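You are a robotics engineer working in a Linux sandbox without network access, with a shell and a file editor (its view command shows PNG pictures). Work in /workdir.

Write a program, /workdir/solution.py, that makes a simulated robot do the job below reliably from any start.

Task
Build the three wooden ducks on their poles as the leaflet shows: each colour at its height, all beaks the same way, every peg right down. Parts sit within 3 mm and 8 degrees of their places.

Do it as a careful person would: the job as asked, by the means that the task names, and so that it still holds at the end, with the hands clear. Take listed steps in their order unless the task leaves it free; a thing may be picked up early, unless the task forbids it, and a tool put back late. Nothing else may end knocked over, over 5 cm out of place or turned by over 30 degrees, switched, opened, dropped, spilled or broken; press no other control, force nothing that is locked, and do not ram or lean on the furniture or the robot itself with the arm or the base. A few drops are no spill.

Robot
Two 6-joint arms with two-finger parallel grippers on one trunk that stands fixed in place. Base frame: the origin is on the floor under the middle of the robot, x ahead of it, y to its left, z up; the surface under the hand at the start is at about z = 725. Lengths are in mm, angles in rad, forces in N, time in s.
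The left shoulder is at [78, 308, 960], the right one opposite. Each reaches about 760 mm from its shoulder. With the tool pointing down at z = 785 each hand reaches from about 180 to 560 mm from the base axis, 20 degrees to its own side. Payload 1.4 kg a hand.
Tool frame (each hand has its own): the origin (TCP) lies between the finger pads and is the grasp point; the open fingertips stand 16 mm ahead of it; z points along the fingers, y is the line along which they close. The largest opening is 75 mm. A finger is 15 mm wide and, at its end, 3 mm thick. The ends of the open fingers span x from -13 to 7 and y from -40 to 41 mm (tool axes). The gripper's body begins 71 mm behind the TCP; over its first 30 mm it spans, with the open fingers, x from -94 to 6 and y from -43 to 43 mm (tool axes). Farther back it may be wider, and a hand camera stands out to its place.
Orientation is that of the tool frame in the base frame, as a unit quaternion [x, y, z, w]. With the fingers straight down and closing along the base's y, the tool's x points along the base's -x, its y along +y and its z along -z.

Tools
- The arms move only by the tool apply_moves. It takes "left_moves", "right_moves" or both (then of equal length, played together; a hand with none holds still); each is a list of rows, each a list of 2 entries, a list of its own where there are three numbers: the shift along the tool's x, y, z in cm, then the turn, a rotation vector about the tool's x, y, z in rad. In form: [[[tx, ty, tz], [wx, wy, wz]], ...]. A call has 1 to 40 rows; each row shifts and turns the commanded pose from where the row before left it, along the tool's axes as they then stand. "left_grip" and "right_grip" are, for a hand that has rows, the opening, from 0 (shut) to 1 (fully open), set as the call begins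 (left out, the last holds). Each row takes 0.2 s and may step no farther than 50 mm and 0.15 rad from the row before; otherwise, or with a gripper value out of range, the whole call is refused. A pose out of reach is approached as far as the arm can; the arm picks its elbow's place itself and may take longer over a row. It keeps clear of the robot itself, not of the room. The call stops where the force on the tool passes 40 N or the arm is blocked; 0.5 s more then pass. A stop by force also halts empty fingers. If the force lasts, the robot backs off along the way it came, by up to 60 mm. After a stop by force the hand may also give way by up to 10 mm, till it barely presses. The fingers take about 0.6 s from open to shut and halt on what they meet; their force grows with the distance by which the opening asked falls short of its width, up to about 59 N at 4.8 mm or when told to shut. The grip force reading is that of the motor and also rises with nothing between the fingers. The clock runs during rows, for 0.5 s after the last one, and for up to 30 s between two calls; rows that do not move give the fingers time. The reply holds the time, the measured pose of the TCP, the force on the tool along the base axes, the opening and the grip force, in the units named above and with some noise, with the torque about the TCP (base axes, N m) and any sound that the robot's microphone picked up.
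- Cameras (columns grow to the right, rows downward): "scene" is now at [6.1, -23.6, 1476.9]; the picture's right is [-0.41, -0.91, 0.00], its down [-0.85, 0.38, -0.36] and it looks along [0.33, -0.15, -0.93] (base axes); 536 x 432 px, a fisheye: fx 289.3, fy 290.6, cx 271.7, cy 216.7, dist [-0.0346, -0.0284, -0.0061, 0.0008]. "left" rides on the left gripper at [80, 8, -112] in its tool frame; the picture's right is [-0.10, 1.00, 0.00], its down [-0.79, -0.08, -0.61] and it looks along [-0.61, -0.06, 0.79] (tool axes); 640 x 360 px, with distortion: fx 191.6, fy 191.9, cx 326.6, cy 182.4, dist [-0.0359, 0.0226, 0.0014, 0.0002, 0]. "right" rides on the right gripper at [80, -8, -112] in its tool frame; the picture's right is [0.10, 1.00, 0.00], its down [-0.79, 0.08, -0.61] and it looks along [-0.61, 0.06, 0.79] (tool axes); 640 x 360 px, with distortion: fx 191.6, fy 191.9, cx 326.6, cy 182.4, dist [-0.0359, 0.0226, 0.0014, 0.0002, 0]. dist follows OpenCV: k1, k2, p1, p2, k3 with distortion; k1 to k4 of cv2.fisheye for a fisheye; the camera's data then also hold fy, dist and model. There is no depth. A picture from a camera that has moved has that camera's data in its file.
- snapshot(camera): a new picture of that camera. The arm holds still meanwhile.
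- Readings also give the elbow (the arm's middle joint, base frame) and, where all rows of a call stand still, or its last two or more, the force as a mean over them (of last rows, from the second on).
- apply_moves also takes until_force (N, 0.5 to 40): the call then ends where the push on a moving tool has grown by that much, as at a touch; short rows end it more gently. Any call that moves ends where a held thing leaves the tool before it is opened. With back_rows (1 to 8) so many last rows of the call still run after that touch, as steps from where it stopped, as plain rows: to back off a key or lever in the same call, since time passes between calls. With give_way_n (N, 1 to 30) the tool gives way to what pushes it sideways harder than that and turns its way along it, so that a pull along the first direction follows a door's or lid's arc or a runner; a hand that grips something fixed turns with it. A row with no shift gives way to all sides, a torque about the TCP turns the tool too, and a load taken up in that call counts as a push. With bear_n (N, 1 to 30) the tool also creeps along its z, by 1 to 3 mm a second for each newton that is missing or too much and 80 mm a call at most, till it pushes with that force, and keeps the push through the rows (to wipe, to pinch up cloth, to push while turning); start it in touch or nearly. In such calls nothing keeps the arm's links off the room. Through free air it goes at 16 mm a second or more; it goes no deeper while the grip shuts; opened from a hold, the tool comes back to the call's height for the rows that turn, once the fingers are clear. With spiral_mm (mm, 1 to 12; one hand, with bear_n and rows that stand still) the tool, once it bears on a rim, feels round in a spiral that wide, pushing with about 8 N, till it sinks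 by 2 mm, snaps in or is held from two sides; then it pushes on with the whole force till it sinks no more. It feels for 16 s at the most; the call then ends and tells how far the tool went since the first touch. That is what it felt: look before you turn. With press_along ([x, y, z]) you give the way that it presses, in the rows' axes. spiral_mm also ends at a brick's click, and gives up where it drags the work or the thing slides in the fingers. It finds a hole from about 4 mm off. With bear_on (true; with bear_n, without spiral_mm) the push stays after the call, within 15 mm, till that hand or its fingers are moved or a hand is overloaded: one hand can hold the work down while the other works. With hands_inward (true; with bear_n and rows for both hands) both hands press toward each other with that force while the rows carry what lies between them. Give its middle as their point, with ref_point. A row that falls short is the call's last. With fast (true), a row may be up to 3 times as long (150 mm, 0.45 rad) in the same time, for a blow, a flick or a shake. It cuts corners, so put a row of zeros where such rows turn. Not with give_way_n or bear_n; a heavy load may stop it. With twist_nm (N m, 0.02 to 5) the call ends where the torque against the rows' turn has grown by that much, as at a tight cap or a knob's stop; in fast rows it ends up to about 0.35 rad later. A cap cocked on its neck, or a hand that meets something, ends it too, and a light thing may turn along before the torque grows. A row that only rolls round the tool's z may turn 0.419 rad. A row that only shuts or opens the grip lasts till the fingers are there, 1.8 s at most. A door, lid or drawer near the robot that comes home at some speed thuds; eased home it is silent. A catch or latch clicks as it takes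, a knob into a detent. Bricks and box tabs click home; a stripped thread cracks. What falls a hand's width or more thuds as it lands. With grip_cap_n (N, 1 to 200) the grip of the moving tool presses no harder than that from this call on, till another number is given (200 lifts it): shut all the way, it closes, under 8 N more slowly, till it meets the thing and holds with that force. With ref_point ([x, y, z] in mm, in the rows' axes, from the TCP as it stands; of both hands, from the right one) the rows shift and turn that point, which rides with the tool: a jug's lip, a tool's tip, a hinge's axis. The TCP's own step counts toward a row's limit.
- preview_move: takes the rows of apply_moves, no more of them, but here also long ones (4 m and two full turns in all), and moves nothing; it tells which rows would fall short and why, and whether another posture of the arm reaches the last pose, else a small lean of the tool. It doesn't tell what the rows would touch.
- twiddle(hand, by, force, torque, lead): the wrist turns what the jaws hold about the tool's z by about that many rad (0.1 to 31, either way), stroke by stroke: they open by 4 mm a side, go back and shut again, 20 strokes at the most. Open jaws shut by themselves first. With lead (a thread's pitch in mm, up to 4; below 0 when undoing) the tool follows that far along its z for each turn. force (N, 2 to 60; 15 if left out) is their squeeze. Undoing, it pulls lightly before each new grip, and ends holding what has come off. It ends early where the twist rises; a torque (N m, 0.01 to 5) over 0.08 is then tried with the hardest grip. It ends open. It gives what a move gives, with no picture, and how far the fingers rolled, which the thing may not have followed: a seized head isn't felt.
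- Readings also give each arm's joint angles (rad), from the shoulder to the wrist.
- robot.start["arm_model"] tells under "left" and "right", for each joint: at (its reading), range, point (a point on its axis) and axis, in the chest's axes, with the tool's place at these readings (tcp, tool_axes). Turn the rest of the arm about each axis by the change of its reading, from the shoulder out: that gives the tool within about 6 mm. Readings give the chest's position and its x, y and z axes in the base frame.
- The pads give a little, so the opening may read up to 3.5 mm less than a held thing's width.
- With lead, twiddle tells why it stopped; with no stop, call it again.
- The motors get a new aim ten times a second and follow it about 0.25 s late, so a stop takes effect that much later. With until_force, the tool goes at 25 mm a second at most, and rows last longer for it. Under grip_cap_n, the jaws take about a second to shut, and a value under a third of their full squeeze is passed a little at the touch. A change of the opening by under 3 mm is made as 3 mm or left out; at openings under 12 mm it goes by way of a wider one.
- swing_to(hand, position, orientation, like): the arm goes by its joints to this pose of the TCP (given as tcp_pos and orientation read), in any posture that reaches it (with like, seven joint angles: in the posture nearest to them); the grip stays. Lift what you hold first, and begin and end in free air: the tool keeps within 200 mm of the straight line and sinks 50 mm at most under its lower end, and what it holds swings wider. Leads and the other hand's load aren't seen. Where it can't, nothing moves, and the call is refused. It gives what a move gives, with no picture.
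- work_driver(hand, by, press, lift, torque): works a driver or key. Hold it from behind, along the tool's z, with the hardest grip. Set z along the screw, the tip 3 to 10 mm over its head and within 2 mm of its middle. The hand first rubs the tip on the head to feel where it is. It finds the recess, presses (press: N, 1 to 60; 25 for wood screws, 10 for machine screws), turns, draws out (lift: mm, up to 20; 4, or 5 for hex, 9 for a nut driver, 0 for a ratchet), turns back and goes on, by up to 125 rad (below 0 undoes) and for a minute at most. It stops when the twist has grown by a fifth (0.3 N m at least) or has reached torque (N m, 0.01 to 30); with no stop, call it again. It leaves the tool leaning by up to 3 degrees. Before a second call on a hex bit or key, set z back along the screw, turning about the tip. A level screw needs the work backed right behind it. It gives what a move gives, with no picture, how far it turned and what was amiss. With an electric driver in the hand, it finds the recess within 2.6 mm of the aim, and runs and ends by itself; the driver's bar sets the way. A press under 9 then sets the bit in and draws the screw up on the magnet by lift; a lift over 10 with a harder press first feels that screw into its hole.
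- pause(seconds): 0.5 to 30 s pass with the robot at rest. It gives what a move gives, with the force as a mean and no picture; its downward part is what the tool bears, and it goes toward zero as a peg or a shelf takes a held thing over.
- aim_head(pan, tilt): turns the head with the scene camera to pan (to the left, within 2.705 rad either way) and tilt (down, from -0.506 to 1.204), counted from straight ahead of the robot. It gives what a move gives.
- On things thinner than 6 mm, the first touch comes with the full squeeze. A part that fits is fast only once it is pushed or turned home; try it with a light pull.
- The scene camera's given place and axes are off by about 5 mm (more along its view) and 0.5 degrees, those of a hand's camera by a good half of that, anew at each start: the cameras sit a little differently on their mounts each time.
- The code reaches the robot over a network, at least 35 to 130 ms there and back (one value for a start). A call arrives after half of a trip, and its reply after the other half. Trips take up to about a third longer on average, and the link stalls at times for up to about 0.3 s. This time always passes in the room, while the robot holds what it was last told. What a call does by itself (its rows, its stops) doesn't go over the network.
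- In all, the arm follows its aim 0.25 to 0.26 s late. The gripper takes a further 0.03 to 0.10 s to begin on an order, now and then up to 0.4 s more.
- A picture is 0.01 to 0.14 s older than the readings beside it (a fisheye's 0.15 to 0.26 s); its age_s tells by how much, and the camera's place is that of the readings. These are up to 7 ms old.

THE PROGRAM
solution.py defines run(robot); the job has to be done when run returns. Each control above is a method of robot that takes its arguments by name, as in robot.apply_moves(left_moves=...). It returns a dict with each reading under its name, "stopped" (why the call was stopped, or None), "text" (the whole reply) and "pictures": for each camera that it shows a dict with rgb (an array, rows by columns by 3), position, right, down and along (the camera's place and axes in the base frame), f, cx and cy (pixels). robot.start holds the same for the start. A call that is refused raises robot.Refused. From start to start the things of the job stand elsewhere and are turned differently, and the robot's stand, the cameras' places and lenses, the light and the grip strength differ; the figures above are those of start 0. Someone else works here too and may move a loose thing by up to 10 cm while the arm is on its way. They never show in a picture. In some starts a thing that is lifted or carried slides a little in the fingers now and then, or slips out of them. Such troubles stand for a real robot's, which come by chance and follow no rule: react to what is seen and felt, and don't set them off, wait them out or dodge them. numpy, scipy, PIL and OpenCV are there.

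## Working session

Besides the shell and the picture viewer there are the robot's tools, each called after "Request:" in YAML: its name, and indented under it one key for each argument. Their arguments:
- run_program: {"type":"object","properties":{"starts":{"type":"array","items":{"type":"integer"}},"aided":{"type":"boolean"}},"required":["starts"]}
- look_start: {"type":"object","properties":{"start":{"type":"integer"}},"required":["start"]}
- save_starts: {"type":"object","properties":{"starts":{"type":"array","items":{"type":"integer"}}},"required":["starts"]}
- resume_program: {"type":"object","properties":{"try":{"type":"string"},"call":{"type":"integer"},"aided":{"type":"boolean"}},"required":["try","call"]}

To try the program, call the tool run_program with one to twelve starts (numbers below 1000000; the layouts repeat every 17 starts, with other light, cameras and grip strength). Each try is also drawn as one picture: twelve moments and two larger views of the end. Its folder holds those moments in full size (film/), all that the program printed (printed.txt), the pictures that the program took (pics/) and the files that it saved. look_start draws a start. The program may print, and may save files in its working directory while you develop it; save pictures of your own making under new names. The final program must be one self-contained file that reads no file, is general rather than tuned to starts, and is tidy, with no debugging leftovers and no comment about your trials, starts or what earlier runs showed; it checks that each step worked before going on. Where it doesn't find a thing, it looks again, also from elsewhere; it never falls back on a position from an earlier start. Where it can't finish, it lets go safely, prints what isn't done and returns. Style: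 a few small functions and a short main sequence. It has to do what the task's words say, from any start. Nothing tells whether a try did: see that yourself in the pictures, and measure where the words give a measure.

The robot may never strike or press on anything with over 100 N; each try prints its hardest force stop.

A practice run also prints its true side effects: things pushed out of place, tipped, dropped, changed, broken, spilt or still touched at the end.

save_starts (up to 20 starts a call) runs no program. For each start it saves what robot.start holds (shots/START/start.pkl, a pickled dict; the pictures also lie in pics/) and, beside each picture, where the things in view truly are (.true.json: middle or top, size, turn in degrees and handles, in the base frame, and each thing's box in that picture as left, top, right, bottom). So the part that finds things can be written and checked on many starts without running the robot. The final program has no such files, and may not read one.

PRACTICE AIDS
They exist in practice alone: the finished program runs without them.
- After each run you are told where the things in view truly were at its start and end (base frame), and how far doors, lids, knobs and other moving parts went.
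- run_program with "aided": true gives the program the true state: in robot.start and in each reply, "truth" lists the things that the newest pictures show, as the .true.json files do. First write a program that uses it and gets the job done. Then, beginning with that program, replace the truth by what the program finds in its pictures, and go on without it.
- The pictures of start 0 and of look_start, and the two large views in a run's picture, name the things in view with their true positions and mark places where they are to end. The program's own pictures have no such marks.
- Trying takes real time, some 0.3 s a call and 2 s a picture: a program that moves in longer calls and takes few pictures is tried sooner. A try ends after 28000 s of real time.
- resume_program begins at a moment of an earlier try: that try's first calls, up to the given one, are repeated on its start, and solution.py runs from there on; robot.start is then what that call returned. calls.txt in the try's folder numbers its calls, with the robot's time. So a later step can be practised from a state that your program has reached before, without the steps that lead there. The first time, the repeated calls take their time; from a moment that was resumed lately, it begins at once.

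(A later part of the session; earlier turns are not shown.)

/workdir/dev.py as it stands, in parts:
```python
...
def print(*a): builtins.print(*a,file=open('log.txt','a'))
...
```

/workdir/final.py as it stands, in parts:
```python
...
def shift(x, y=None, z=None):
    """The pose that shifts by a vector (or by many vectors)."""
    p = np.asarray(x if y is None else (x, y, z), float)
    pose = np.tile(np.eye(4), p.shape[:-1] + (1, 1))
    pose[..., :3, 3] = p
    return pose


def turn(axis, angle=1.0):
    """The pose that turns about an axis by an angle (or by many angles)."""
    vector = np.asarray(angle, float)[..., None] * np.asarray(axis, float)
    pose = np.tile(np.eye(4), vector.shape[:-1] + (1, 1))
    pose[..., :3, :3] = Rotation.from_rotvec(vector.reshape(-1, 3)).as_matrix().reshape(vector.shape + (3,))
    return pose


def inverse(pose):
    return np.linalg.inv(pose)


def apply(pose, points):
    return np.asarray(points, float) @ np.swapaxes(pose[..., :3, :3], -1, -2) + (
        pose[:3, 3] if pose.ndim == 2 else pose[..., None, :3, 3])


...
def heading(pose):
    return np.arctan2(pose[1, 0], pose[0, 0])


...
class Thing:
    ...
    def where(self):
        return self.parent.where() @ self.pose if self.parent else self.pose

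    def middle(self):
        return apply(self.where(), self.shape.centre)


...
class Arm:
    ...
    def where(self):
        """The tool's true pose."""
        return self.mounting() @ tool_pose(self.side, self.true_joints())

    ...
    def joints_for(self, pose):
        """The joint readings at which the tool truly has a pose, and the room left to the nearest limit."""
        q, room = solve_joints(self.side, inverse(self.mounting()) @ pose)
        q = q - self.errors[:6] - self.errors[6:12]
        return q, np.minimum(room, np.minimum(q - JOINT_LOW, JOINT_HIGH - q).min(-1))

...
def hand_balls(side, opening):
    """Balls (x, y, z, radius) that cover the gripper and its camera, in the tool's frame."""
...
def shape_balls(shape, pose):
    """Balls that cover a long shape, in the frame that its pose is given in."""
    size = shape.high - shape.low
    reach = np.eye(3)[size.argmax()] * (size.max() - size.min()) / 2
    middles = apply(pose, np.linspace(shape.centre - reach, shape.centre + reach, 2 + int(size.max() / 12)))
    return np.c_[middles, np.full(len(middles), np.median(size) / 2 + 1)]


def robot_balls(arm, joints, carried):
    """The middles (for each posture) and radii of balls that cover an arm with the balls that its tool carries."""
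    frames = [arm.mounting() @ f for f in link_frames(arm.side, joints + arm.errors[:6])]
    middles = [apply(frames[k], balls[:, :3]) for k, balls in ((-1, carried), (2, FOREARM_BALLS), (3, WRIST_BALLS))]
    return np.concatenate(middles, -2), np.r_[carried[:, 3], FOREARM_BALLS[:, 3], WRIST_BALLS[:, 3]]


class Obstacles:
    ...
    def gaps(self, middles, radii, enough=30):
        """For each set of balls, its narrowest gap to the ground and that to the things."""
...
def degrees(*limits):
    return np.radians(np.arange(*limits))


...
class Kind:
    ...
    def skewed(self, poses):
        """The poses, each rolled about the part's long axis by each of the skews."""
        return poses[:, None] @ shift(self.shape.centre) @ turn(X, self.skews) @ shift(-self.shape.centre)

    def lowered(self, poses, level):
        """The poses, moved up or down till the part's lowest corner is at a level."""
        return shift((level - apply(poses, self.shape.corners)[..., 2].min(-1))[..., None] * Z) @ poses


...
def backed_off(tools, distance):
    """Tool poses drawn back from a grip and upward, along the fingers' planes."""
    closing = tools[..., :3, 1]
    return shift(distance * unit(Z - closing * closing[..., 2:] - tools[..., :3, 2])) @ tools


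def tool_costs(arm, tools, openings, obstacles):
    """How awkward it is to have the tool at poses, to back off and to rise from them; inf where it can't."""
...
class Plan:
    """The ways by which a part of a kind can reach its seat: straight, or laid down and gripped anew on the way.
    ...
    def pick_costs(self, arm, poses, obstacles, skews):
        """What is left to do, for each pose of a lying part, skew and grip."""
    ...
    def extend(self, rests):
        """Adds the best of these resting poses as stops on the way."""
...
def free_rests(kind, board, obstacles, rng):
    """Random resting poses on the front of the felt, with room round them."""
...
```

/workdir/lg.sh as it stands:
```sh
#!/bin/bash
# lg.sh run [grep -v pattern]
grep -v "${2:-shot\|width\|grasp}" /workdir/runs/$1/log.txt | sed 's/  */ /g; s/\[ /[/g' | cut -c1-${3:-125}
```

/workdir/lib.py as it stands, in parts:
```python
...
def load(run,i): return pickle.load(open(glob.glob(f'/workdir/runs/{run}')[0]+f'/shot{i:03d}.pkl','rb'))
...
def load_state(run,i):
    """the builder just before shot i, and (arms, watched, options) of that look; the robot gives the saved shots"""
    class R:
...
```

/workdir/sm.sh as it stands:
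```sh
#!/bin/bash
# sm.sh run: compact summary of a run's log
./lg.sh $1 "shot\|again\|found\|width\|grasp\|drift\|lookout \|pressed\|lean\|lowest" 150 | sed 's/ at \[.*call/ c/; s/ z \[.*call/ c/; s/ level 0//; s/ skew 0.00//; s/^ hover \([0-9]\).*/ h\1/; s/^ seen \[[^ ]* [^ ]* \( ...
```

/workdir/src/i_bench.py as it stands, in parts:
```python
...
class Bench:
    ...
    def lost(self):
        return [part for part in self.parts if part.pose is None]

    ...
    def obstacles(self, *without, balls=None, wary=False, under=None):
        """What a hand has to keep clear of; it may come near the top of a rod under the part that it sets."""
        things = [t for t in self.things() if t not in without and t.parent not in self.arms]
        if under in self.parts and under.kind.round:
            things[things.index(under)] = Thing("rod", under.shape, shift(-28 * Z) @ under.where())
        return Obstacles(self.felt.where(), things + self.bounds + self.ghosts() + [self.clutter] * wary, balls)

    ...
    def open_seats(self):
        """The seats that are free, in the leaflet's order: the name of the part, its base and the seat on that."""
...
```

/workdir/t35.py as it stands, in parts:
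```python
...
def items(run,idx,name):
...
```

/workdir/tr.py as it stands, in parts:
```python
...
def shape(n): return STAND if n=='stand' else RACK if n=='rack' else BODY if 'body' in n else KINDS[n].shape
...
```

```bash
cd /workdir && ./lg.sh 035_start12 "again\|width\|grasp" 150 | awk '/PICK middle pole/{f=1} /PICK red body/{f=0} f' | grep -v "shot" | head -120
```

```text
PICK middle pole right cost 0.1 level 0 skew 0.00 at [-5.73 0. 61.73] z [0.7 -0.03 -0.71] call 66
 opening 66.0 16
TO 3 cost 0.1 [513.01 -211.49 770. ] z [0.69 -0.04 -0.72] call 77
 lookout [-65. 252.94 62.08] own [-134.22 -2.76 101.7 ]
 drift [-6.25 -1.17 -6.08]
 hover 2 [5.74 0.88 4.9 ] [0.7 -0.06 0. ] [-0.45 -0.01 0.12]
 lean [-0.88 -0.41 -0.67]
 stir [0.67 -2.28 -1.27]
 stir [0.79 -1.36 -1.79]
 stir [0.69 -0.92 -2.09]
 seat [0.74 -0.44 -2.29] [-0.25 -0.16 -0.22]
 hover 4 [2.35 0.87 2.59] [-0.31 0.38 0. ] [0.35 -0.14 0.28]
 lean [-0.44 0.51 -0.1 ]
 stir [0.92 -0.28 -0.48]
 stir [0.96 -1.8 -1.57]
 stir [1.05 -1.95 -3.25]
 seat [0.55 -0.57 -3.53] [0.64 -0.22 -0.31]
 pressed [-0.05 0.17 -11.35]
 seat [0.14 -0.53 -10.97] [-0.03 -0.28 -0.64]
 after 0.68 [0.09 -0.15 -0.89 0.11 0.06 -0.44]
PICK long pole right cost 0.2 level 0 skew 0.00 at [0. 6.64 72.65] z [-0.06 -0.82 -0.57] call 123
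 opening 66.0 16
TO 0 cost 0.0 [513.03 -114.01 770. ] z [0.8 -0.02 -0.6 ] call 133
 lookout [-106.74 243.58 53.36] own [-137.74 -7.89 87.84]
 drift [-6.07 -2.45 -7.12]
 hover 3 [3.37 1.33 4.24] [-0.24 -0.13 0. ] [-0.27 0.05 0.22]
 lean [-1.57 -0.51 -0.81]
 stir [0.36 -0.73 -0.98]
 stir [-0.01 -0.49 -1.68]
 stir [-0.21 -0.34 -2.17]
 seat [-0.22 -0.02 -2.4 ] [0.41 -0.17 -0.3 ]
 hover 6 [3.54 1.54 4.06] [0.08 0.14 0. ] [-0.15 0.05 0.24]
 lean [-1.71 0.09 -0.32]
 stir [-0.24 -0.72 -0.86]
 stir [0.14 -1.43 -1.32]
 stir [-0.19 -0.76 -1.44]
 seat [-0.12 -0.1 -1.62] [0.25 -0.17 -0.35]
 hover 3 [1.69 0.51 3.04] [-0.9 -0.53 0. ] [0.12 0.03 -0.12]
 lean [-1.59 -1.08 -0.13]
 stir [-0.09 -1.78 -0.5 ]
 stir [0.14 -0.96 -1. ]
 stir [0.44 -1.02 -1.97]
 seat [-0.31 -0.17 -2.18] [0.43 -0.27 -0.27]
 hover 7 [2.57 4.31 6.22] [-2.73 2.16 0. ] [-0.11 -0.27 9.01]
 lean [-3.31 1.31 -0.54]
 stir [-1.99 -0.45 0.49]
 stir [-0.12 0.97 0.42]
 stir [-0.84 1.55 0.3 ]
 seat [-3.03 4.23 0.55] [-0.15 -0.26 3.84]
 hover 4 [2.7 -1.31 3.07] [0.09 -2.37 0. ] [0.01 -0.04 -8.64]
 lean [-0.37 -2.21 -0.09]
 stir [0.23 -3.23 0.62]
 stir [0.12 -3.11 0.63]
 stir [-0. -3.99 0.43]
 seat [-0.12 -2.68 0.22] [0.08 0.2 -8.75]
 hover 2 [2.02 0.71 3.06] [-0.58 -0.34 0. ] [0.19 -0.14 -0.02]
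 lean [-1.34 -0.67 -0.22]
 stir [0.1 -1.03 -1.01]
 stir [0.3 -1.52 -1.41]
 stir [0.56 -1.9 -3.09]
 seat [0.16 -0.44 -3.4 ] [0.4 -0.21 -0.53]
 pressed [0.08 -0.5 -11.92]
 seat [-0.16 -0.37 -11.4 ] [0.41 -0.44 -0.78]
 after 0.87 [-0.01 0.28 0.2 0.01 -0.05 0.2 ]
```

```bash
cd /workdir && python3 - <<'E'
from lib import *
run='035_start12';d=f'/workdir/runs/{run}';R={r['i']:r for r in pickle.load(open(d+'/rec.pkl','rb'))}
last=None
for i in range(20,110):
    if i not in R: continue
    r=R[i];tr=load(run,i)['truth'] or []
    held=[t for t in r['things'] if t[2] in('left','right')]
    st=[t for t in tr if 'stand' in t['name']]
    if not held: continue
    n,q,_,sc=held[0];t=[t for t in tr if t['name']==n]
    bs=[x for x in r['things'] if x[0]=='stand'][0][1]
    s=f"{n[:4]} T {t[0]['centre'] if t else ''} y{t[0]['yaw'] if t else ''} t{t[0]['tilt'] if t else ''} st {st[0]['centre'][:2] if st else ''} y{st[0]['yaw'] if st else ''} | B roll {(np.degrees(heading(inverse(bs)@q))+45)%90-45:.1f} tilt {np.degrees(np.arccos(abs(q[2,2]))):.1f} s {sc:.2f}"
    if s!=last: print(i,s)
    last=s
E
```

```text
20 shor T [518.0, -12.0, 823.0] y-91.0 t1 st [510.0, -115.0] y-90.0 | B roll 0.2 tilt 0.3 s 0.76
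22 shor T [512.0, -17.0, 814.0] y-91.0 t1 st [510.0, -115.0] y-90.0 | B roll -0.2 tilt 0.1 s 0.71
24 shor T [510.0, -18.0, 799.0] y-91.0 t0 st [510.0, -115.0] y-90.0 | B roll -0.3 tilt 0.4 s 0.71
31 midd T [400.0, -335.0, 798.0] y-90.0 t1 st [510.0, -115.0] y-90.0 | B roll 0.0 tilt 1.3 s 0.84
32 midd T [512.0, -214.0, 856.0] y-90.0 t1 st [510.0, -115.0] y-90.0 | B roll -0.6 tilt 0.6 s 0.89
34 midd T [524.0, -208.0, 838.0] y-89.0 t1 st [510.0, -115.0] y-90.0 | B roll 0.3 tilt 0.7 s 0.89
36 midd T [515.0, -211.0, 831.0] y-89.0 t0 st [510.0, -115.0] y-90.0 | B roll 0.1 tilt 0.5 s 0.86
38 midd T [510.0, -213.0, 823.0] y-90.0 t0 st [510.0, -115.0] y-90.0 | B roll -0.2 tilt 0.3 s 0.72
40 midd T [513.0, -213.0, 829.0] y-90.0 t1 st [510.0, -115.0] y-90.0 | B roll -0.1 tilt 0.1 s 0.55
42 midd T [512.0, -211.0, 828.0] y-89.0 t1 st [510.0, -115.0] y-90.0 | B roll 0.3 tilt 0.4 s 0.75
44 midd T [510.0, -213.0, 822.0] y-90.0 t1 st [510.0, -115.0] y-90.0 | B roll -0.3 tilt 0.7 s 0.72
46 midd T [510.0, -213.0, 814.0] y-90.0 t0 st [510.0, -115.0] y-90.0 | B roll -0.6 tilt 0.3 s 0.64
55 long T [398.0, -455.0, 813.0] y-90.0 t1 st [510.0, -115.0] y-90.0 | B roll -3.6 tilt 2.3 s 0.76
56 long T [512.0, -115.0, 873.0] y4.0 t2 st [510.0, -115.0] y-90.0 | B roll 0.2 tilt 1.0 s 0.75
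58 long T [524.0, -112.0, 853.0] y3.0 t1 st [510.0, -115.0] y-90.0 | B roll 0.5 tilt 0.5 s 0.81
60 long T [514.0, -114.0, 845.0] y3.0 t0 st [510.0, -115.0] y-90.0 | B roll 0.2 tilt 0.3 s 0.88
62 long T [511.0, -115.0, 838.0] y3.0 t1 st [510.0, -115.0] y-90.0 | B roll -0.3 tilt 0.4 s 0.85
64 long T [514.0, -115.0, 845.0] y3.0 t0 st [510.0, -115.0] y-90.0 | B roll -0.4 tilt 0.2 s 0.93
66 long T [514.0, -113.0, 845.0] y3.0 t0 st [510.0, -115.0] y-90.0 | B roll 0.2 tilt 0.2 s 0.90
68 long T [511.0, -115.0, 839.0] y3.0 t1 st [510.0, -115.0] y-90.0 | B roll -0.4 tilt 0.3 s 0.87
70 long T [513.0, -116.0, 844.0] y3.0 t0 st [510.0, -115.0] y-90.0 | B roll -0.1 tilt 0.1 s 0.92
72 long T [512.0, -115.0, 844.0] y3.0 t1 st [510.0, -115.0] y-90.0 | B roll -0.1 tilt 0.1 s 0.90
74 long T [511.0, -116.0, 838.0] y3.0 t1 st [510.0, -115.0] y-90.0 | B roll -0.3 tilt 0.5 s 0.92
76 long T [510.0, -113.0, 841.0] y11.0 t0 st [512.0, -117.0] y-86.0 | B roll 3.8 tilt 0.3 s 0.87
78 long T [517.0, -118.0, 845.0] y-1.0 t0 st [512.0, -117.0] y-86.0 | B roll -8.4 tilt 0.2 s 0.88
80 long T [516.0, -119.0, 844.0] y-2.0 t1 st [512.0, -117.0] y-86.0 | B roll -8.6 tilt 0.0 s 0.85
82 long T [513.0, -120.0, 841.0] y-2.0 t1 st [512.0, -117.0] y-86.0 | B roll -8.7 tilt 0.2 s 0.88
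84 long T [516.0, -117.0, 845.0] y7.0 t1 st [512.0, -117.0] y-86.0 | B roll -0.0 tilt 0.2 s 0.86
86 long T [515.0, -117.0, 844.0] y7.0 t1 st [512.0, -117.0] y-86.0 | B roll -0.0 tilt 0.2 s 0.85
88 long T [514.0, -118.0, 837.0] y6.0 t1 st [512.0, -117.0] y-86.0 | B roll -0.5 tilt 0.4 s 0.84
90 long T [513.0, -118.0, 829.0] y6.0 t1 st [512.0, -117.0] y-86.0 | B roll -0.8 tilt 0.6 s 0.83
99 red  T  y t st [512.0, -117.0] y-86.0 | B roll -25.9 tilt 1.6 s 0.90
100 red  T  y t st [512.0, -117.0] y-86.0 | B roll 32.6 tilt 1.5 s 0.89
101 red  T  y t st [512.0, -117.0] y-86.0 | B roll 32.0 tilt 0.1 s 0.93
102 red  T  y t st [512.0, -117.0] y-86.0 | B roll 32.1 tilt 0.2 s 0.95
108 red  T  y t st [512.0, -117.0] y-86.0 | B roll 29.9 tilt 2.2 s 0.75
109 red  T  y t st [512.0, -117.0] y-86.0 | B roll -1.1 tilt 0.4 s 0.80
```

```bash
cd /workdir && ls runs/035_start12 | grep -v "^o[0-9]\|^shot\|^st[0-9]"; ./sm.sh 035_start1 300; ls runs/035_start12/film
```

```text
calls.txt
film
film.png
log.txt
pics
printed.txt
rec.pkl
solution.py

P short pole right cost 0.9 c 41 opening 40.4 16 TO 3 0.1 h3 s S-11.22 OK0.70
P middle pole right cost 0.1 c 74 opening 66.0 16 TO 3 0.0 h4 s S-11.09 OK0.68
P long pole right cost 0.2 c 111 opening 66.0 16 TO 3 0.0 h3 s s S-12. OK0.75
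P red body left cost 4.3 level 2 c 151 opening 71.8 21.8 TO 11 5.3
P red body right cost 2.0 skew 0.26 c 173 opening 49.15398163397448 23.3
  MISHAP the red body is not where it was call 178 LOST red body
  MISHAP the red body cannot be brought to its place call 193
  MISHAP the red body cannot be brought to its place call 201
  MISHAP the red body cannot be brought to its place call 208
  MISHAP the red body cannot be brought to its place call 215
  MISHAP the red body cannot be brought to its place call 222
  MISHAP the red body cannot be brought to its place call 229
  MISHAP the red body cannot be brought to its place call 236

00_0s.png
01_39s.png
02_136s.png
03_202s.png
04_291s.png
05_408s.png
06_638s.png
07_885s.png
08_1099s.png
09_1292s.png
10_1613s.png
11_1812s.png
```

View /workdir/runs/035_start12/film.png

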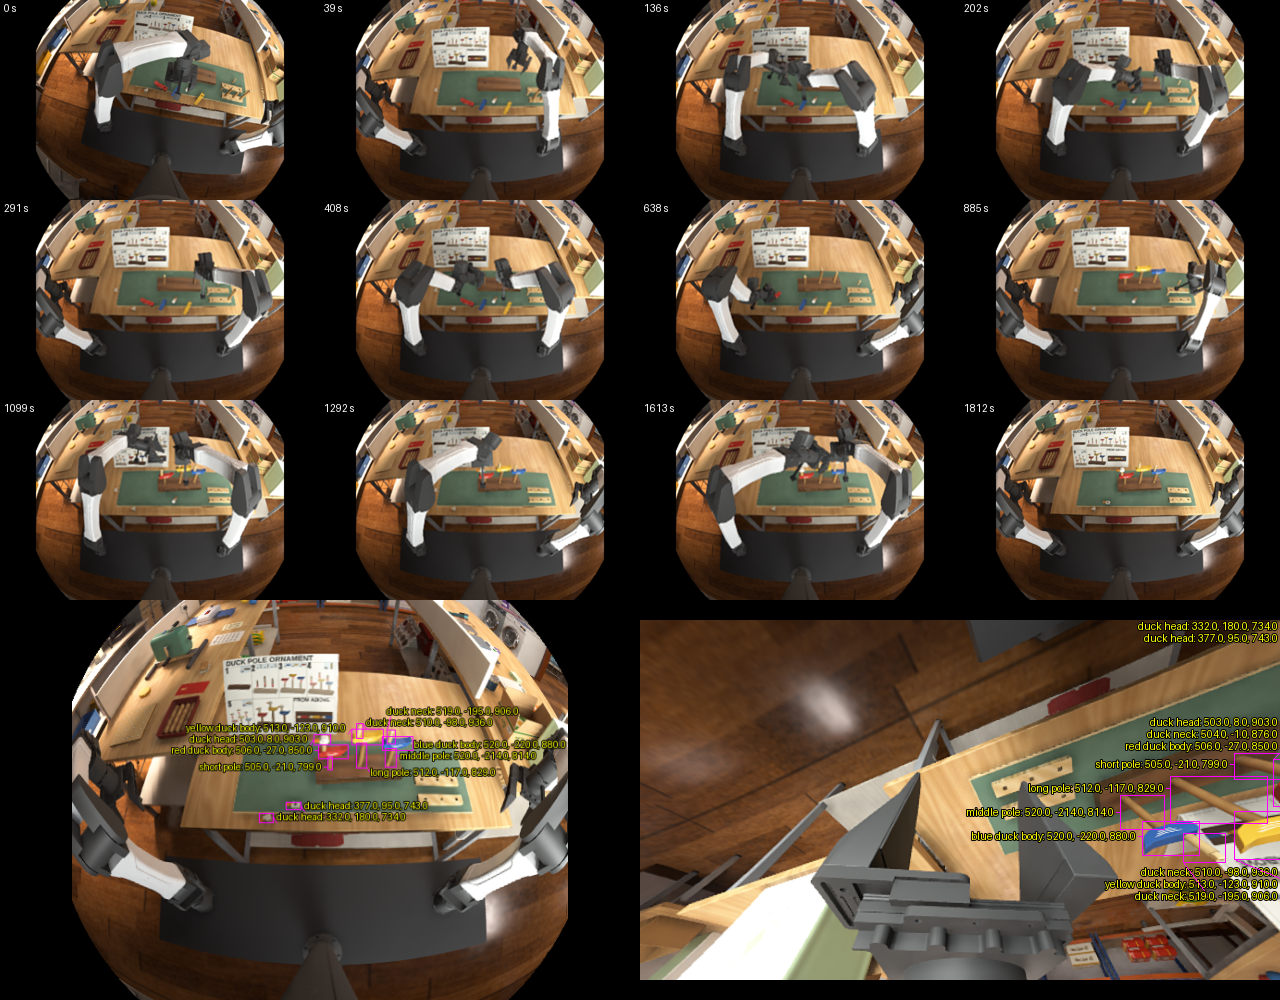

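```bash
cd /workdir && python3 - <<'E'
from lib import *
run='035_start1';d=f'/workdir/runs/{run}';R={r['i']:r for r in pickle.load(open(d+'/rec.pkl','rb'))}
last=None
for i in sorted(R):
    r=R[i];tr=load(run,i)['truth'] or []
    t=[t for t in tr if 'red' in t['name']];b=[x for x in r['things'] if x[0]=='red body']
    s=f"T {t[0]['centre'] if t else ''} y{t[0]['yaw'] if t else ''} t{t[0]['tilt'] if t else ''} | B "+(f"{apply(b[0][1],BODY.centre).round()} y{(np.degrees(heading(b[0][1]))+360)%360-180:.0f} t{np.degrees(np.arccos(b[0][1][2,2])):.0f} {b[0][2]} s{b[0][3] or 0:.2f}" if b else '')
    if t and i>45: print(i,s)
E
./lg.sh 035_start1 "zzz" 170 | awk '/PICK red body left/{f=1} f' | head -50
```

```text
46 T [463.0, 44.0, 750.0] y-131.0 t0 | B [453.  41. 750.] y-131 t1 None snan
47 T [463.0, 44.0, 750.0] y-131.0 t0 | B [453.  41. 750.] y-131 t1 None snan
48 T [463.0, 44.0, 750.0] y-131.0 t0 | B [453.  41. 750.] y-131 t1 None snan
49 T [463.0, 44.0, 750.0] y-131.0 t0 | B [453.  41. 750.] y-131 t1 None snan
50 T [463.0, 44.0, 750.0] y-131.0 t0 | B [453.  41. 750.] y-131 t1 None s0.80
51 T [463.0, 44.0, 750.0] y-131.0 t0 | B [453.  41. 750.] y-131 t1 None s0.80
52 T [463.0, 44.0, 750.0] y-131.0 t0 | B [453.  41. 750.] y-131 t0 None s0.76
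53 T [463.0, 44.0, 750.0] y-131.0 t0 | B [453.  41. 750.] y-131 t0 None s0.76
54 T [463.0, 44.0, 750.0] y-131.0 t0 | B [453.  41. 750.] y-131 t0 None s0.61
55 T [463.0, 44.0, 750.0] y-131.0 t0 | B [453.  41. 750.] y-131 t0 None s0.61
56 T [463.0, 44.0, 750.0] y-131.0 t0 | B [453.  41. 750.] y-131 t0 None s0.33
57 T [463.0, 44.0, 750.0] y-131.0 t0 | B [453.  41. 750.] y-131 t0 None s0.33
58 T [463.0, 44.0, 750.0] y-131.0 t0 | B [453.  41. 750.] y-131 t0 None s0.29
59 T [463.0, 44.0, 750.0] y-131.0 t0 | B [453.  41. 750.] y-131 t0 None s0.29
60 T [463.0, 44.0, 750.0] y-131.0 t0 | B [453.  41. 750.] y-131 t0 None s0.73
61 T [463.0, 44.0, 750.0] y-131.0 t0 | B [453.  41. 750.] y-131 t1 None s0.84
62 T [463.0, 44.0, 750.0] y-131.0 t0 | B [453.  41. 750.] y-131 t0 None s0.83
63 T [463.0, 44.0, 750.0] y-131.0 t0 | B [453.  41. 750.] y-131 t1 None s0.83
64 T [463.0, 44.0, 750.0] y-131.0 t0 | B [453.  41. 750.] y-131 t0 None s0.83
65 T [461.0, 46.0, 751.0] y-131.0 t0 | B [451.  43. 750.] y-131 t1 left s0.86
66 T [497.0, 52.0, 797.0] y124.0 t59 | B [487.  48. 797.] y123 t59 left s0.97
67 T [492.0, 53.0, 767.0] y124.0 t59 | B [483.  49. 766.] y124 t59 left s0.95
68 T [494.0, 52.0, 752.0] y124.0 t59 | B [484.  48. 752.] y124 t59 left s0.90
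69 T [484.0, 48.0, 745.0] y118.0 t90 | B [474.  42. 743.] y117 t90 None s0.88
70 T [484.0, 48.0, 745.0] y118.0 t90 | B [473.  44. 744.] y117 t91 None s0.97
71 T [484.0, 48.0, 745.0] y118.0 t90 | B [473.  44. 744.] y117 t91 None s0.86
72 T [523.0, 10.0, 745.0] y119.0 t90 | B [473.  44. 745.] y117 t91 None s0.07
73 T [523.0, 10.0, 745.0] y119.0 t90 | B [473.  44. 745.] y117 t91 None s0.05
74 T [523.0, 10.0, 745.0] y119.0 t90 | B [473.  44. 745.] y117 t91 None s0.05
75 T [523.0, 10.0, 745.0] y119.0 t90 | B 
76 T [523.0, 10.0, 745.0] y119.0 t90 | B 
77 T [523.0, 10.0, 745.0] y119.0 t90 | B 
78 T [523.0, 10.0, 745.0] y119.0 t90 | B [513.   4. 744.] y118 t87 None s0.85
79 T [523.0, 10.0, 745.0] y119.0 t90 | B [512.   5. 746.] y118 t87 None s0.71
80 T [523.0, 10.0, 745.0] y119.0 t90 | B [512.   5. 745.] y118 t87 None s0.81
81 T [523.0, 10.0, 745.0] y119.0 t90 | B [512.   5. 746.] y118 t87 None s0.86
82 T [523.0, 10.0, 745.0] y119.0 t90 | B [512.   5. 746.] y118 t87 None s0.76
83 T [523.0, 10.0, 745.0] y119.0 t90 | B [513.   5. 746.] y119 t90 None s0.73
84 T [523.0, 10.0, 745.0] y119.0 t90 | B [512.   5. 745.] y118 t90 None s0.88
85 T [523.0, 10.0, 745.0] y119.0 t90 | B [512.   5. 745.] y118 t90 None s0.81
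86 T [523.0, 10.0, 745.0] y119.0 t90 | B [512.   5. 745.] y118 t90 None s0.90
87 T [523.0, 10.0, 745.0] y119.0 t90 | B [512.   5. 745.] y118 t90 None s0.93
88 T [523.0, 10.0, 745.0] y119.0 t90 | B [512.   5. 745.] y118 t90 None s0.92
89 T [523.0, 10.0, 745.0] y119.0 t90 | B [512.   5. 745.] y118 t90 None s0.85
PICK red body left cost 4.3 level 2 skew 0.00 at [-1.58 0. 27.46] z [0.12 0.12 -0.99] call 151
 opening 71.8 21.8
 shot 62 l [0.1 -2.2 0.7] felt 0.97 stand 0.86 red body 0.83 t 0.3
 shot 63 l [0.2 -0.2 0. ] felt 0.99 stand 0.94 red body 0.83 t 0.4
 shot 64 l [0.2 -0.3 -0. ] felt 0.98 stand 0.76 red body 0.83 t 0.5
 grasp miss [-0.07 -1.11 -1.28] [0.28 0.2 -0.17]
 width 21.4 21.8
 shot 65 l [0.3 0.1 0. ] felt 0.98 stand 0.97 red body 0.86 t 0.4
TO 11 cost 5.3 [497.67 51.5 745.44] z [0.8 0.32 -0.5 ] call 161
 shot 66 l [1.1 0.3 -0.8] felt 0.93 stand 0.81 red body 0.97 t 0.3
 shot 67 l [0.2 0.2 0. ] felt 0.91 stand 0.81 red body 0.95 t 0.3
 shot 68 l [-0.2 -0.2 -0. ] felt 0.81 stand 0.86 red body 0.90 t 0.3
 lowest 734.6599814580818
 again red body 0.08 -> 0.88 22 -> 148
 shot 69 l [-0.7 -1.1 -0.3] felt 1.00 stand 0.76 red body 0.88 t 1.3
 shot 70 l [0.6 0.4 0.3] felt 0.99 stand 0.90 red body 0.97 t 0.5
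PICK red body right cost 2.0 level 0 skew 0.26 at [25. 13.1 11.65] z [0.02 0.01 -1. ] call 173
 opening 49.15398163397448 23.3
 shot 71 r [0.6 -0.3 0.4] felt 0.99 stand 0.78 red body 0.86 t 0.4
 again stand 0.67 -> 0.69 104 -> 108
 again red body 0.07 -> 0.09 12 -> 14
 shot 72 r [-1.2 1.8 -0. ] felt 1.00 stand 0.67 red body 0.07 t 1.2
MISHAP the red body is not where it was call 178
 again red body 0.05 -> 0.19 8 -> 35
 shot 73 l [1.1 0.2 0.3] felt 0.96 stand 0.89 red body 0.05 t 1.0
 again red body 0.05 -> 0.09 9 -> 18
 shot 74 l [0.9 -0.9 0.1] felt 1.00 stand 0.91 red body 0.05 t 1.0
 LOST red body
 shot 75 l [-0.4 -1.9 0.3] felt 1.00 stand 0.88 t 0.6
 shot 76 l [-0. -0.7 0.8] felt 0.98 stand 0.81 t 0.5
 shot 77 r [1.9 1.5 0. ] felt 1.00 stand 0.72 t 0.3
 found red body 0.91 [512.98 4.65 744.07] 0.01
MISHAP the red body cannot be brought to its place call 193
 shot 78 l [-0.1 0.6 -0. ] felt 1.00 stand 0.95 red body 0.85 t 0.5
 shot 79 l [0.9 -0.3 0.4] felt 1.00 stand 0.93 red body 0.71 t 0.5
MISHAP the red body cannot be brought to its place call 201
 shot 80 l [-1.1 -1.6 -0.3] felt 0.99 stand 0.95 red body 0.81 t 0.6
 shot 81 l [0.5 -0.7 0.3] felt 0.99 stand 0.91 red body 0.86 t 0.4
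MISHAP the red body cannot be brought to its place call 208
 shot 82 l [0.3 1. -0. ] felt 1.00 stand 0.94 red body 0.76 t 0.5
 again red body 0.62 -> 0.73 114 -> 141
 shot 83 l [0.2 -0.8 0.2] felt 0.98 stand 0.94 red body 0.73 t 0.6
MISHAP the red body cannot be brought to its place call 215
 shot 84 l [0.7 -0.2 -0.1] felt 1.00 stand 0.95 red body 0.88 t 0.4
 shot 85 l [-1.2 -1. -0.8] felt 1.00 stand 0.87 red body 0.81 t 0.3
MISHAP the red body cannot be brought to its place call 222
 shot 86 l [0.1 1. -0.7] felt 0.99 stand 0.95 red body 0.90 t 0.4
 shot 87 l [1.3 0.7 0.1] felt 0.98 stand 0.86 red body 0.93 t 0.3
MISHAP the red body cannot be brought to its place call 229
 shot 88 l [-1.6 -2. -0.7] felt 1.00 stand 0.95 red body 0.92 t 0.5
```

```bash
cd /workdir && cat dry.py fdry.sh; cat > t46.py <<'E'
from lib import *
b,(arms,w,k)=load_state('035_start1',82)
part=[p for p in b.parts if p.name=='red body'][0]
kind=part.kind;ob=b.obstacles(part)
print(b.stand.where()[:3,3],part.middle(),[ (a.errors[:6]*1000).round() for a in b.arms])
tools=kind.skewed(part.where()[None])[:,:,None]@kind.grips
for arm in b.arms:
    j,room=arm.joints_for(tools)
    c=tool_costs(arm,tools,kind.widths+PICK_MARGIN+SKEW_MARGIN*abs(kind.skews[:,None]),ob)
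    low=tools[...,2,2]<-.5
    print(arm.name,'reach',((room>.04)&low).sum(),'free',np.isfinite(c).sum())
    for idx in np.argwhere((room>.0)&low)[:40]:
        idx=tuple(idx);t=tools[idx]
        print(idx[1:],t[:3,2],t[:3,0],'room %.2f %.2f %.2f'%(room[idx],arm.joints_for(backed_off(t,50))[1],arm.joints_for(shift(0,0,38)@t)[1]),np.round(ob.gaps(*robot_balls(arm,j[idx],hand_balls(arm.side,45))),1),c[idx])
E
python3 t46.py
```

```text
# planner feasibility without a robot
from t29 import *
import lib
class Stub:
    calls=0
def dry(run):
    lib.ROOM=ROOM
    _,d=get(run);b=Builder(Fake(run));b.robot=Stub;b.felt.pose=d['felt'];b.stand.pose=d['stand'];out=[]
    for t in d['truth']:
        n=t['name'].replace('duck ','');p=[p for p in b.lost() if p.name==n][0];c=t['centre'].copy()
        R=turn(Z,np.radians(t['yaw']+180))@(ON_LEFT if t['tilt']>80 else UPRIGHT)
        if 5<t['tilt']<80:
            r=apply(inverse(d['felt']),c);o=Y*np.sign(r[1]) if abs(r[1])-410>abs(r[0])-145 else X*np.sign(r[0]);R=turn(np.cross(Z,o),np.radians(t['tilt']))@R
        p.pose=shift(c)@R@shift(-p.shape.centre)
        low=apply(p.pose,p.shape.corners)[:,2].min()
        if low<725: p.pose=shift(0,0,725-low)@p.pose
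    def play(a,path,opening=None,**k):
        a.joints=a.aim=np.array(path[-1]);a.pose=tool_pose(a.side,a.joints)
        if opening: a.width=opening
    Arm.play=play
    for a in b.arms: a.play([a.parking])
    def pick(arm,part,skew,grip):
        k=part.kind;T=part.where()@k.skewed(np.eye(4)[None])[0,skew]@k.grips[grip]
        b.reach(arm,backed_off(T,APPROACH),k.widths[grip]+PICK_MARGIN);part.parent=arm;part.pose=inverse(k.grips[grip]);arm.width=k.widths[grip]-1;arm.play([arm.joints_for(shift(0,0,LIFT)@T)[0]])
    def put(arm,part,stop,rest):
        b.reach(arm,shift(0,0,LIFT)@stop@inverse(part.pose));arm.play([arm.joints_for(backed_off(stop@inverse(part.pose),APPROACH))[0]],arm.width+12);part.parent=None;part.pose=rest
    def ins(arm,part,base,seat):
        T=lambda g:shift(0,0,part.kind.peg+g)@base.where()@seat@inverse(part.pose);peg=part.kind.peg
        gap=b.obstacles(base).gaps(*robot_balls(arm,arm.joints_for(T(-peg))[0],hand_balls(arm.side,arm.width)))[1]
        b.reach(arm,T(LIFT-peg));e=b.post_lookout(arm,(base.where()@seat)[:3,3],[T(3),T(-peg),T(45),backed_off(T(-peg),APPROACH)],base)
        out.append('g%d'%gap*int(gap<15)+('' if len(e)>1 else ' NOLOOK'));arm.play([arm.joints_for(backed_off(T(-peg),APPROACH))[0]],arm.width+12);part.parent=base;part.pose=part.seat=seat
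    b.pick,b.put_down,b.insert=pick,put,ins;b.allow_slip=lambda a:0
    b.belief.spin=lambda p,tw: setattr(p,'pose',p.pose@tw)
    def nt(*w):
        if w[0]=='PICK': out.append(' '+w[1][0]+w[1].split()[-1][0]+w[2][0].upper()+w[3].split()[1]+('h%d'%min(w[5][2],KINDS[w[1]].socket[2,3]-w[5][2]) if 'long' in w[1] else ''))
    lib.note=nt;t0=time.time();fails=0
    while b.open_seats() and fails<3 and len(out)<80:
        try: b.bring(*b.open_seats()[0])
        except Mishap as e: out.append(' !!'+str(e));fails+=1
    print(run[-2:],'%ds'%(time.time()-t0),''.join(out),flush=True)
for k in sys.argv[1:]: dry(RUNS[int(k)])
export OMP_NUM_THREADS=1 OPENBLAS_NUM_THREADS=1; (timeout 550 python3 dry.py 0 1 2 3 4 5 6 > v/o1.txt 2>v/e1.txt & timeout 550 python3 dry.py 7 8 9 10 11 12 > v/o2.txt 2>v/e2.txt; wait); cat v/o1.txt v/o2.txt; tail -qn 4 v/e1.txt v/e2.txt
[599.42  30.33 734.  ] [511.92   5.41 745.79] [array([ 5.,  6., -3., -9., 15., 47.]), array([ -4.,  13.,  -2.,  27., -15., -51.])]
left reach 23 free 0
(np.int64(0), np.int64(6)) [ 0.86  0.06 -0.51] [-0.19  0.96 -0.19] room 0.80 0.75 0.80 [-6.7 -6.1] inf
(np.int64(0), np.int64(8)) [ 0.81  0.23 -0.53] [-0.33  0.94 -0.1 ] room 0.62 0.64 0.65 [ -6.3 -17. ] inf
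(np.int64(0), np.int64(10)) [ 0.74  0.39 -0.54] [-0.47  0.88 -0.01] room 0.16 0.19 0.18 [ -5.9 -15.4] inf
(np.int64(0), np.int64(28)) [ 0.86  0.06 -0.51] [-0.19  0.96 -0.19] room 0.80 0.74 0.80 [-5.  -5.3] inf
(np.int64(0), np.int64(30)) [ 0.81  0.23 -0.53] [-0.33  0.94 -0.1 ] room 0.63 0.64 0.66 [ -4.7 -17. ] inf
(np.int64(0), np.int64(32)) [ 0.74  0.39 -0.54] [-0.47  0.88 -0.01] room 0.16 0.19 0.18 [ -4.3 -16.7] inf
(np.int64(0), np.int64(50)) [ 0.86  0.06 -0.51] [-0.19  0.96 -0.19] room 0.80 0.74 0.80 [-4.1 -3.5] inf
(np.int64(0), np.int64(52)) [ 0.81  0.23 -0.53] [-0.33  0.94 -0.1 ] room 0.64 0.63 0.66 [ -3.9 -17. ] inf
(np.int64(0), np.int64(54)) [ 0.74  0.39 -0.54] [-0.47  0.88 -0.01] room 0.16 0.19 0.18 [ -3.4 -17. ] inf
(np.int64(0), np.int64(72)) [ 0.86  0.06 -0.51] [-0.19  0.96 -0.19] room 0.81 0.75 0.81 [-6.8  6.9] inf
(np.int64(0), np.int64(74)) [ 0.81  0.23 -0.53] [-0.33  0.94 -0.1 ] room 0.68 0.64 0.68 [ -6.5 -12.8] inf
(np.int64(0), np.int64(76)) [ 0.74  0.39 -0.54] [-0.47  0.88 -0.01] room 0.32 0.35 0.34 [ -6.  -16.7] inf
(np.int64(0), np.int64(94)) [ 0.86  0.06 -0.51] [-0.19  0.96 -0.19] room 0.80 0.74 0.80 [ -6.5 -15.2] inf
(np.int64(0), np.int64(96)) [ 0.81  0.23 -0.53] [-0.33  0.94 -0.1 ] room 0.45 0.56 0.47 [ -6.2 -17. ] inf
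(np.int64(2), np.int64(151)) [ 0.2  -0.47 -0.86] [-0.43  0.75 -0.51] room 0.27 0.31 0.23 [ 5.5 -2.8] inf
(np.int64(3), np.int64(125)) [ 0.34 -0.22 -0.92] [-0.38  0.86 -0.34] room 0.24 0.31 0.20 [3.6 0.4] inf
(np.int64(3), np.int64(150)) [ 0.34 -0.22 -0.92] [-0.38  0.86 -0.34] room 0.21 0.27 0.16 [ 3.6 -1.5] inf
(np.int64(3), np.int64(151)) [ 0.4  -0.36 -0.84] [-0.31  0.81 -0.5 ] room 0.59 0.70 0.55 [ 2.9 -0.2] inf
(np.int64(4), np.int64(124)) [ 0.48  0.05 -0.88] [-0.39  0.91 -0.16] room 0.10 0.17 0.06 [-0.3  3.6] inf
(np.int64(4), np.int64(125)) [ 0.54 -0.11 -0.83] [-0.3   0.9  -0.31] room 0.51 0.63 0.48 [-1.  4.] inf
(np.int64(4), np.int64(149)) [ 0.48  0.05 -0.88] [-0.39  0.91 -0.16] room 0.06 0.13 0.03 [-0.3  1.7] inf
(np.int64(4), np.int64(150)) [ 0.54 -0.11 -0.83] [-0.3   0.9  -0.31] room 0.47 0.59 0.44 [-1.   2.1] inf
(np.int64(4), np.int64(151)) [ 0.59 -0.26 -0.77] [-0.2   0.87 -0.45] room 0.85 1.03 0.83 [-1.6  2.5] inf
right reach 91 free 0
(np.int64(0), np.int64(6)) [ 0.86  0.06 -0.51] [-0.19  0.96 -0.19] room 0.33 0.29 0.33 [-6.7 -6.1] inf
(np.int64(0), np.int64(7)) [ 0.86  0.06 -0.51] [ 0.19 -0.96  0.19] room 0.72 0.77 0.72 [-11.2  18.5] inf
(np.int64(0), np.int64(8)) [ 0.81  0.23 -0.53] [-0.33  0.94 -0.1 ] room 0.38 0.37 0.38 [ -6.3 -17. ] inf
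(np.int64(0), np.int64(9)) [ 0.81  0.23 -0.53] [ 0.33 -0.94  0.1 ] room 0.67 0.69 0.67 [-7.4 16.1] inf
(np.int64(0), np.int64(10)) [ 0.74  0.39 -0.54] [-0.47  0.88 -0.01] room 0.43 0.42 0.43 [ -5.9 -15.4] inf
(np.int64(0), np.int64(11)) [ 0.74  0.39 -0.54] [ 0.47 -0.88  0.01] room 0.62 0.63 0.62 [-5.9 12.3] inf
(np.int64(0), np.int64(12)) [ 0.65  0.54 -0.54] [-0.59  0.8   0.09] room 0.47 0.48 0.47 [ -6.9 -21.5] inf
(np.int64(0), np.int64(13)) [ 0.65  0.54 -0.54] [ 0.59 -0.8  -0.09] room 0.58 0.58 0.58 [-6.3 12.2] inf
(np.int64(0), np.int64(14)) [ 0.54  0.67 -0.51] [-0.69  0.7   0.18] room 0.51 0.53 0.51 [-10.4 -14.6] inf
(np.int64(0), np.int64(15)) [ 0.54  0.67 -0.51] [ 0.69 -0.7  -0.18] room 0.54 0.52 0.54 [-6.6  8. ] inf
(np.int64(0), np.int64(28)) [ 0.86  0.06 -0.51] [-0.19  0.96 -0.19] room 0.33 0.29 0.33 [-5.  -5.3] inf
(np.int64(0), np.int64(29)) [ 0.86  0.06 -0.51] [ 0.19 -0.96  0.19] room 0.72 0.77 0.72 [-9.5 20.7] inf
(np.int64(0), np.int64(30)) [ 0.81  0.23 -0.53] [-0.33  0.94 -0.1 ] room 0.38 0.37 0.38 [ -4.7 -17. ] inf
(np.int64(0), np.int64(31)) [ 0.81  0.23 -0.53] [ 0.33 -0.94  0.1 ] room 0.67 0.70 0.67 [-5.8 18.4] inf
(np.int64(0), np.int64(32)) [ 0.74  0.39 -0.54] [-0.47  0.88 -0.01] room 0.43 0.42 0.43 [ -4.3 -16.8] inf
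(np.int64(0), np.int64(33)) [ 0.74  0.39 -0.54] [ 0.47 -0.88  0.01] room 0.62 0.63 0.62 [-4.3 14.3] inf
(np.int64(0), np.int64(34)) [ 0.65  0.54 -0.54] [-0.59  0.8   0.09] room 0.47 0.48 0.47 [ -5.5 -19.9] inf
(np.int64(0), np.int64(35)) [ 0.65  0.54 -0.54] [ 0.59 -0.8  -0.09] room 0.58 0.58 0.58 [-4.6 14.4] inf
(np.int64(0), np.int64(36)) [ 0.54  0.67 -0.51] [-0.69  0.7   0.18] room 0.51 0.53 0.51 [ -8.8 -15.4] inf
(np.int64(0), np.int64(37)) [ 0.54  0.67 -0.51] [ 0.69 -0.7  -0.18] room 0.54 0.52 0.54 [-5.   9.8] inf
(np.int64(0), np.int64(50)) [ 0.86  0.06 -0.51] [-0.19  0.96 -0.19] room 0.33 0.29 0.33 [-4.1 -3.5] inf
(np.int64(0), np.int64(51)) [ 0.86  0.06 -0.51] [ 0.19 -0.96  0.19] room 0.73 0.77 0.72 [-7.6 23.3] inf
(np.int64(0), np.int64(52)) [ 0.81  0.23 -0.53] [-0.33  0.94 -0.1 ] room 0.38 0.36 0.38 [ -3.9 -17. ] inf
(np.int64(0), np.int64(53)) [ 0.81  0.23 -0.53] [ 0.33 -0.94  0.1 ] room 0.67 0.70 0.67 [-4.5 21.3] inf
(np.int64(0), np.int64(54)) [ 0.74  0.39 -0.54] [-0.47  0.88 -0.01] room 0.43 0.42 0.43 [ -3.4 -17. ] inf
(np.int64(0), np.int64(55)) [ 0.74  0.39 -0.54] [ 0.47 -0.88  0.01] room 0.62 0.64 0.62 [-3.6 16.8] inf
(np.int64(0), np.int64(56)) [ 0.65  0.54 -0.54] [-0.59  0.8   0.09] room 0.47 0.48 0.47 [ -4.1 -18. ] inf
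(np.int64(0), np.int64(57)) [ 0.65  0.54 -0.54] [ 0.59 -0.8  -0.09] room 0.58 0.58 0.58 [-3.8 17.2] inf
(np.int64(0), np.int64(58)) [ 0.54  0.67 -0.51] [-0.69  0.7   0.18] room 0.51 0.53 0.51 [ -7.  -15.8] inf
(np.int64(0), np.int64(59)) [ 0.54  0.67 -0.51] [ 0.69 -0.7  -0.18] room 0.54 0.52 0.54 [-4.1 12.2] inf
(np.int64(0), np.int64(72)) [ 0.86  0.06 -0.51] [-0.19  0.96 -0.19] room 0.30 0.26 0.30 [-6.8  6.9] inf
(np.int64(0), np.int64(73)) [ 0.86  0.06 -0.51] [ 0.19 -0.96  0.19] room 0.75 0.80 0.75 [-10.1  26. ] inf
(np.int64(0), np.int64(74)) [ 0.81  0.23 -0.53] [-0.33  0.94 -0.1 ] room 0.36 0.34 0.36 [ -6.5 -12.8] inf
(np.int64(0), np.int64(75)) [ 0.81  0.23 -0.53] [ 0.33 -0.94  0.1 ] room 0.69 0.72 0.69 [-7.5 19.3] inf
(np.int64(0), np.int64(76)) [ 0.74  0.39 -0.54] [-0.47  0.88 -0.01] room 0.40 0.40 0.40 [ -6.  -16.7] inf
(np.int64(0), np.int64(77)) [ 0.74  0.39 -0.54] [ 0.47 -0.88  0.01] room 0.64 0.66 0.64 [-6.   7.8] inf
(np.int64(0), np.int64(78)) [ 0.65  0.54 -0.54] [-0.59  0.8   0.09] room 0.44 0.45 0.44 [ -7.  -18.7] inf
(np.int64(0), np.int64(79)) [ 0.65  0.54 -0.54] [ 0.59 -0.8  -0.09] room 0.60 0.60 0.60 [-6.4  8. ] inf
(np.int64(0), np.int64(80)) [ 0.54  0.67 -0.51] [-0.69  0.7   0.18] room 0.48 0.51 0.48 [-10.5 -23.3] inf
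(np.int64(0), np.int64(81)) [ 0.54  0.67 -0.51] [ 0.69 -0.7  -0.18] room 0.56 0.55 0.56 [-6.7  4.7] inf
```

```bash
cd /workdir && cat > feas.py <<'E'
# how much of the bench's front a lying part can be picked from
from lib import *
def scene(sx,sy,level):
    b,_=load_state('035_start1',82)
    for a in b.arms: a.errors[:]=0
    off=(inverse(b.felt.where())@b.stand.where())[:3,3]
    b.stand.pose=shift(sx,sy,734);b.felt.pose=shift(sx-round(off[0]),sy-round(off[1]),734)
    for p in b.parts: p.pose=p.parent=p.seat=p.ghost=None
    for k in range(3*level):
        n,base,seat=b.open_seats()[0];p=[p for p in b.lost() if p.name==n][0];p.parent,p.pose,p.seat=base,seat,seat
    return b
if __name__=='__main__':
  FLIP=turn(X,np.pi);rng=np.random.default_rng(1)
  for sx,sy in [(610,35),(610,-115),(460,35)]:
    for level,rests in ((1,dict(up=[UPRIGHT],side=[ON_LEFT,ON_RIGHT])),(2,dict(side=[ON_LEFT])),(3,dict(up=[UPRIGHT],side=[ON_LEFT,ON_RIGHT],flip=[FLIP]))):
        if str(level) not in sys.argv[1]: continue
        b=scene(sx,sy,level);n,base,seat=b.open_seats()[2];kind=[p for p in b.lost() if p.name==n][0].kind
        t0=time.time();ob=b.obstacles();plan=Plan(b.arms,kind,base.where()@seat,b.obstacles(under=base))
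        for _ in range(3): plan.extend(free_rests(kind,b.felt.where(),plan.obstacles,rng))
        t1=time.time()-t0
        for name,R in rests.items():
            N=150;xy=rng.uniform((-135,-390,0),(10,390,0),(N,3))
            P=kind.lowered(b.felt.where()@shift(xy)@turn(Z,rng.uniform(-np.pi,np.pi,N))@np.array(R)[rng.integers(len(R),size=N)]@shift(-kind.shape.centre),734)
            balls=shape_balls(kind.shape,np.eye(4));g=ob.gaps(apply(P,balls[:,:3]),balls[:,3])[1];P,xy,g=P[g>5],xy[g>5],g[g>5]
            c=np.min([plan.pick_costs(a,P,ob,slice(None)).min((1,2)) for a in b.arms],0);bad=~np.isfinite(c)
            print(sx,sy,n,name,'bad %d/%d'%(bad.sum(),len(c)),'by x',[f'{bad[m].mean():.2f}' for m in (xy[:,0]<-90,(xy[:,0]>=-90)&(xy[:,0]<-40),xy[:,0]>=-40)],'far from things %.2f'%bad[g>=29].mean(),'med %.1f'%np.median(c[~bad]) ,'t %.0f'%t1,flush=True)
E
export OMP_NUM_THREADS=1 OPENBLAS_NUM_THREADS=1; python3 -c "
from lib import *
b,_=load_state('035_start1',82);print(inverse(b.felt.where())@b.stand.where())"; (python3 feas.py 12 > v/o1.txt 2>&1 & python3 feas.py 3 > v/o2.txt 2>&1; wait); cat v/o1.txt v/o2.txt; grep -l "not where it was" runs/03*/log.txt
```

```text
[[ 1.   -0.    0.    9.94]
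 [ 0.    1.    0.    0.05]
 [ 0.    0.    1.    0.  ]
 [ 0.    0.    0.    1.  ]]
610 35 yellow body up bad 0/66 by x ['0.00', '0.00', '0.00'] far from things 0.00 med 2.9 t 7
610 35 yellow body side bad 1/66 by x ['0.00', '0.05', '0.00'] far from things 0.00 med 1.6 t 7
610 35 neck side bad 10/84 by x ['0.07', '0.17', '0.10'] far from things 0.06 med 1.6 t 1
610 -115 yellow body up bad 0/73 by x ['0.00', '0.00', '0.00'] far from things 0.00 med 2.5 t 5
610 -115 yellow body side bad 3/68 by x ['0.00', '0.11', '0.00'] far from things 0.00 med 4.9 t 5
610 -115 neck side bad 24/69 by x ['0.16', '0.62', '0.45'] far from things 0.30 med 1.9 t 1
460 35 yellow body up bad 1/78 by x ['0.00', '0.04', '0.00'] far from things 0.00 med 1.0 t 15
460 35 yellow body side bad 0/66 by x ['0.00', '0.00', '0.00'] far from things 0.00 med 3.4 t 15
460 35 neck side bad 8/79 by x ['0.12', '0.16', '0.00'] far from things 0.05 med 0.9 t 2
610 35 head up bad 2/76 by x ['0.00', '0.06', '0.00'] far from things 0.00 med 2.0 t 26
610 35 head side bad 10/74 by x ['0.00', '0.27', '0.00'] far from things 0.00 med 2.5 t 26
numpy/_core/fromnumeric.py:3860: RuntimeWarning: Mean of empty slice.
  return _methods._mean(a, axis=axis, dtype=dtype,
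numpy/_core/_methods.py:144: RuntimeWarning: invalid value encountered in scalar divide
  ret = ret.dtype.type(ret / rcount)
610 35 head flip bad 67/67 by x ['1.00', '1.00', '1.00'] far from things 1.00 med nan t 26
610 -115 head up bad 0/79 by x ['0.00', '0.00', '0.00'] far from things 0.00 med 1.9 t 27
610 -115 head side bad 8/77 by x ['0.00', '0.18', '0.17'] far from things 0.02 med 2.4 t 27
610 -115 head flip bad 56/65 by x ['0.85', '0.89', '0.83'] far from things 0.86 med 3.3 t 27
460 35 head up bad 0/87 by x ['0.00', '0.00', '0.00'] far from things 0.00 med 0.7 t 42
460 35 head side bad 11/84 by x ['0.00', '0.22', '0.16'] far from things 0.02 med 2.3 t 42
460 35 head flip bad 90/90 by x ['1.00', '1.00', '1.00'] far from things 1.00 med nan t 42
runs/030_start5/log.txt
runs/032_start4/log.txt
runs/032_start6/log.txt
runs/032_start8/log.txt
runs/035_start1/log.txt
runs/035_start12/log.txt
runs/035_start2/log.txt
```

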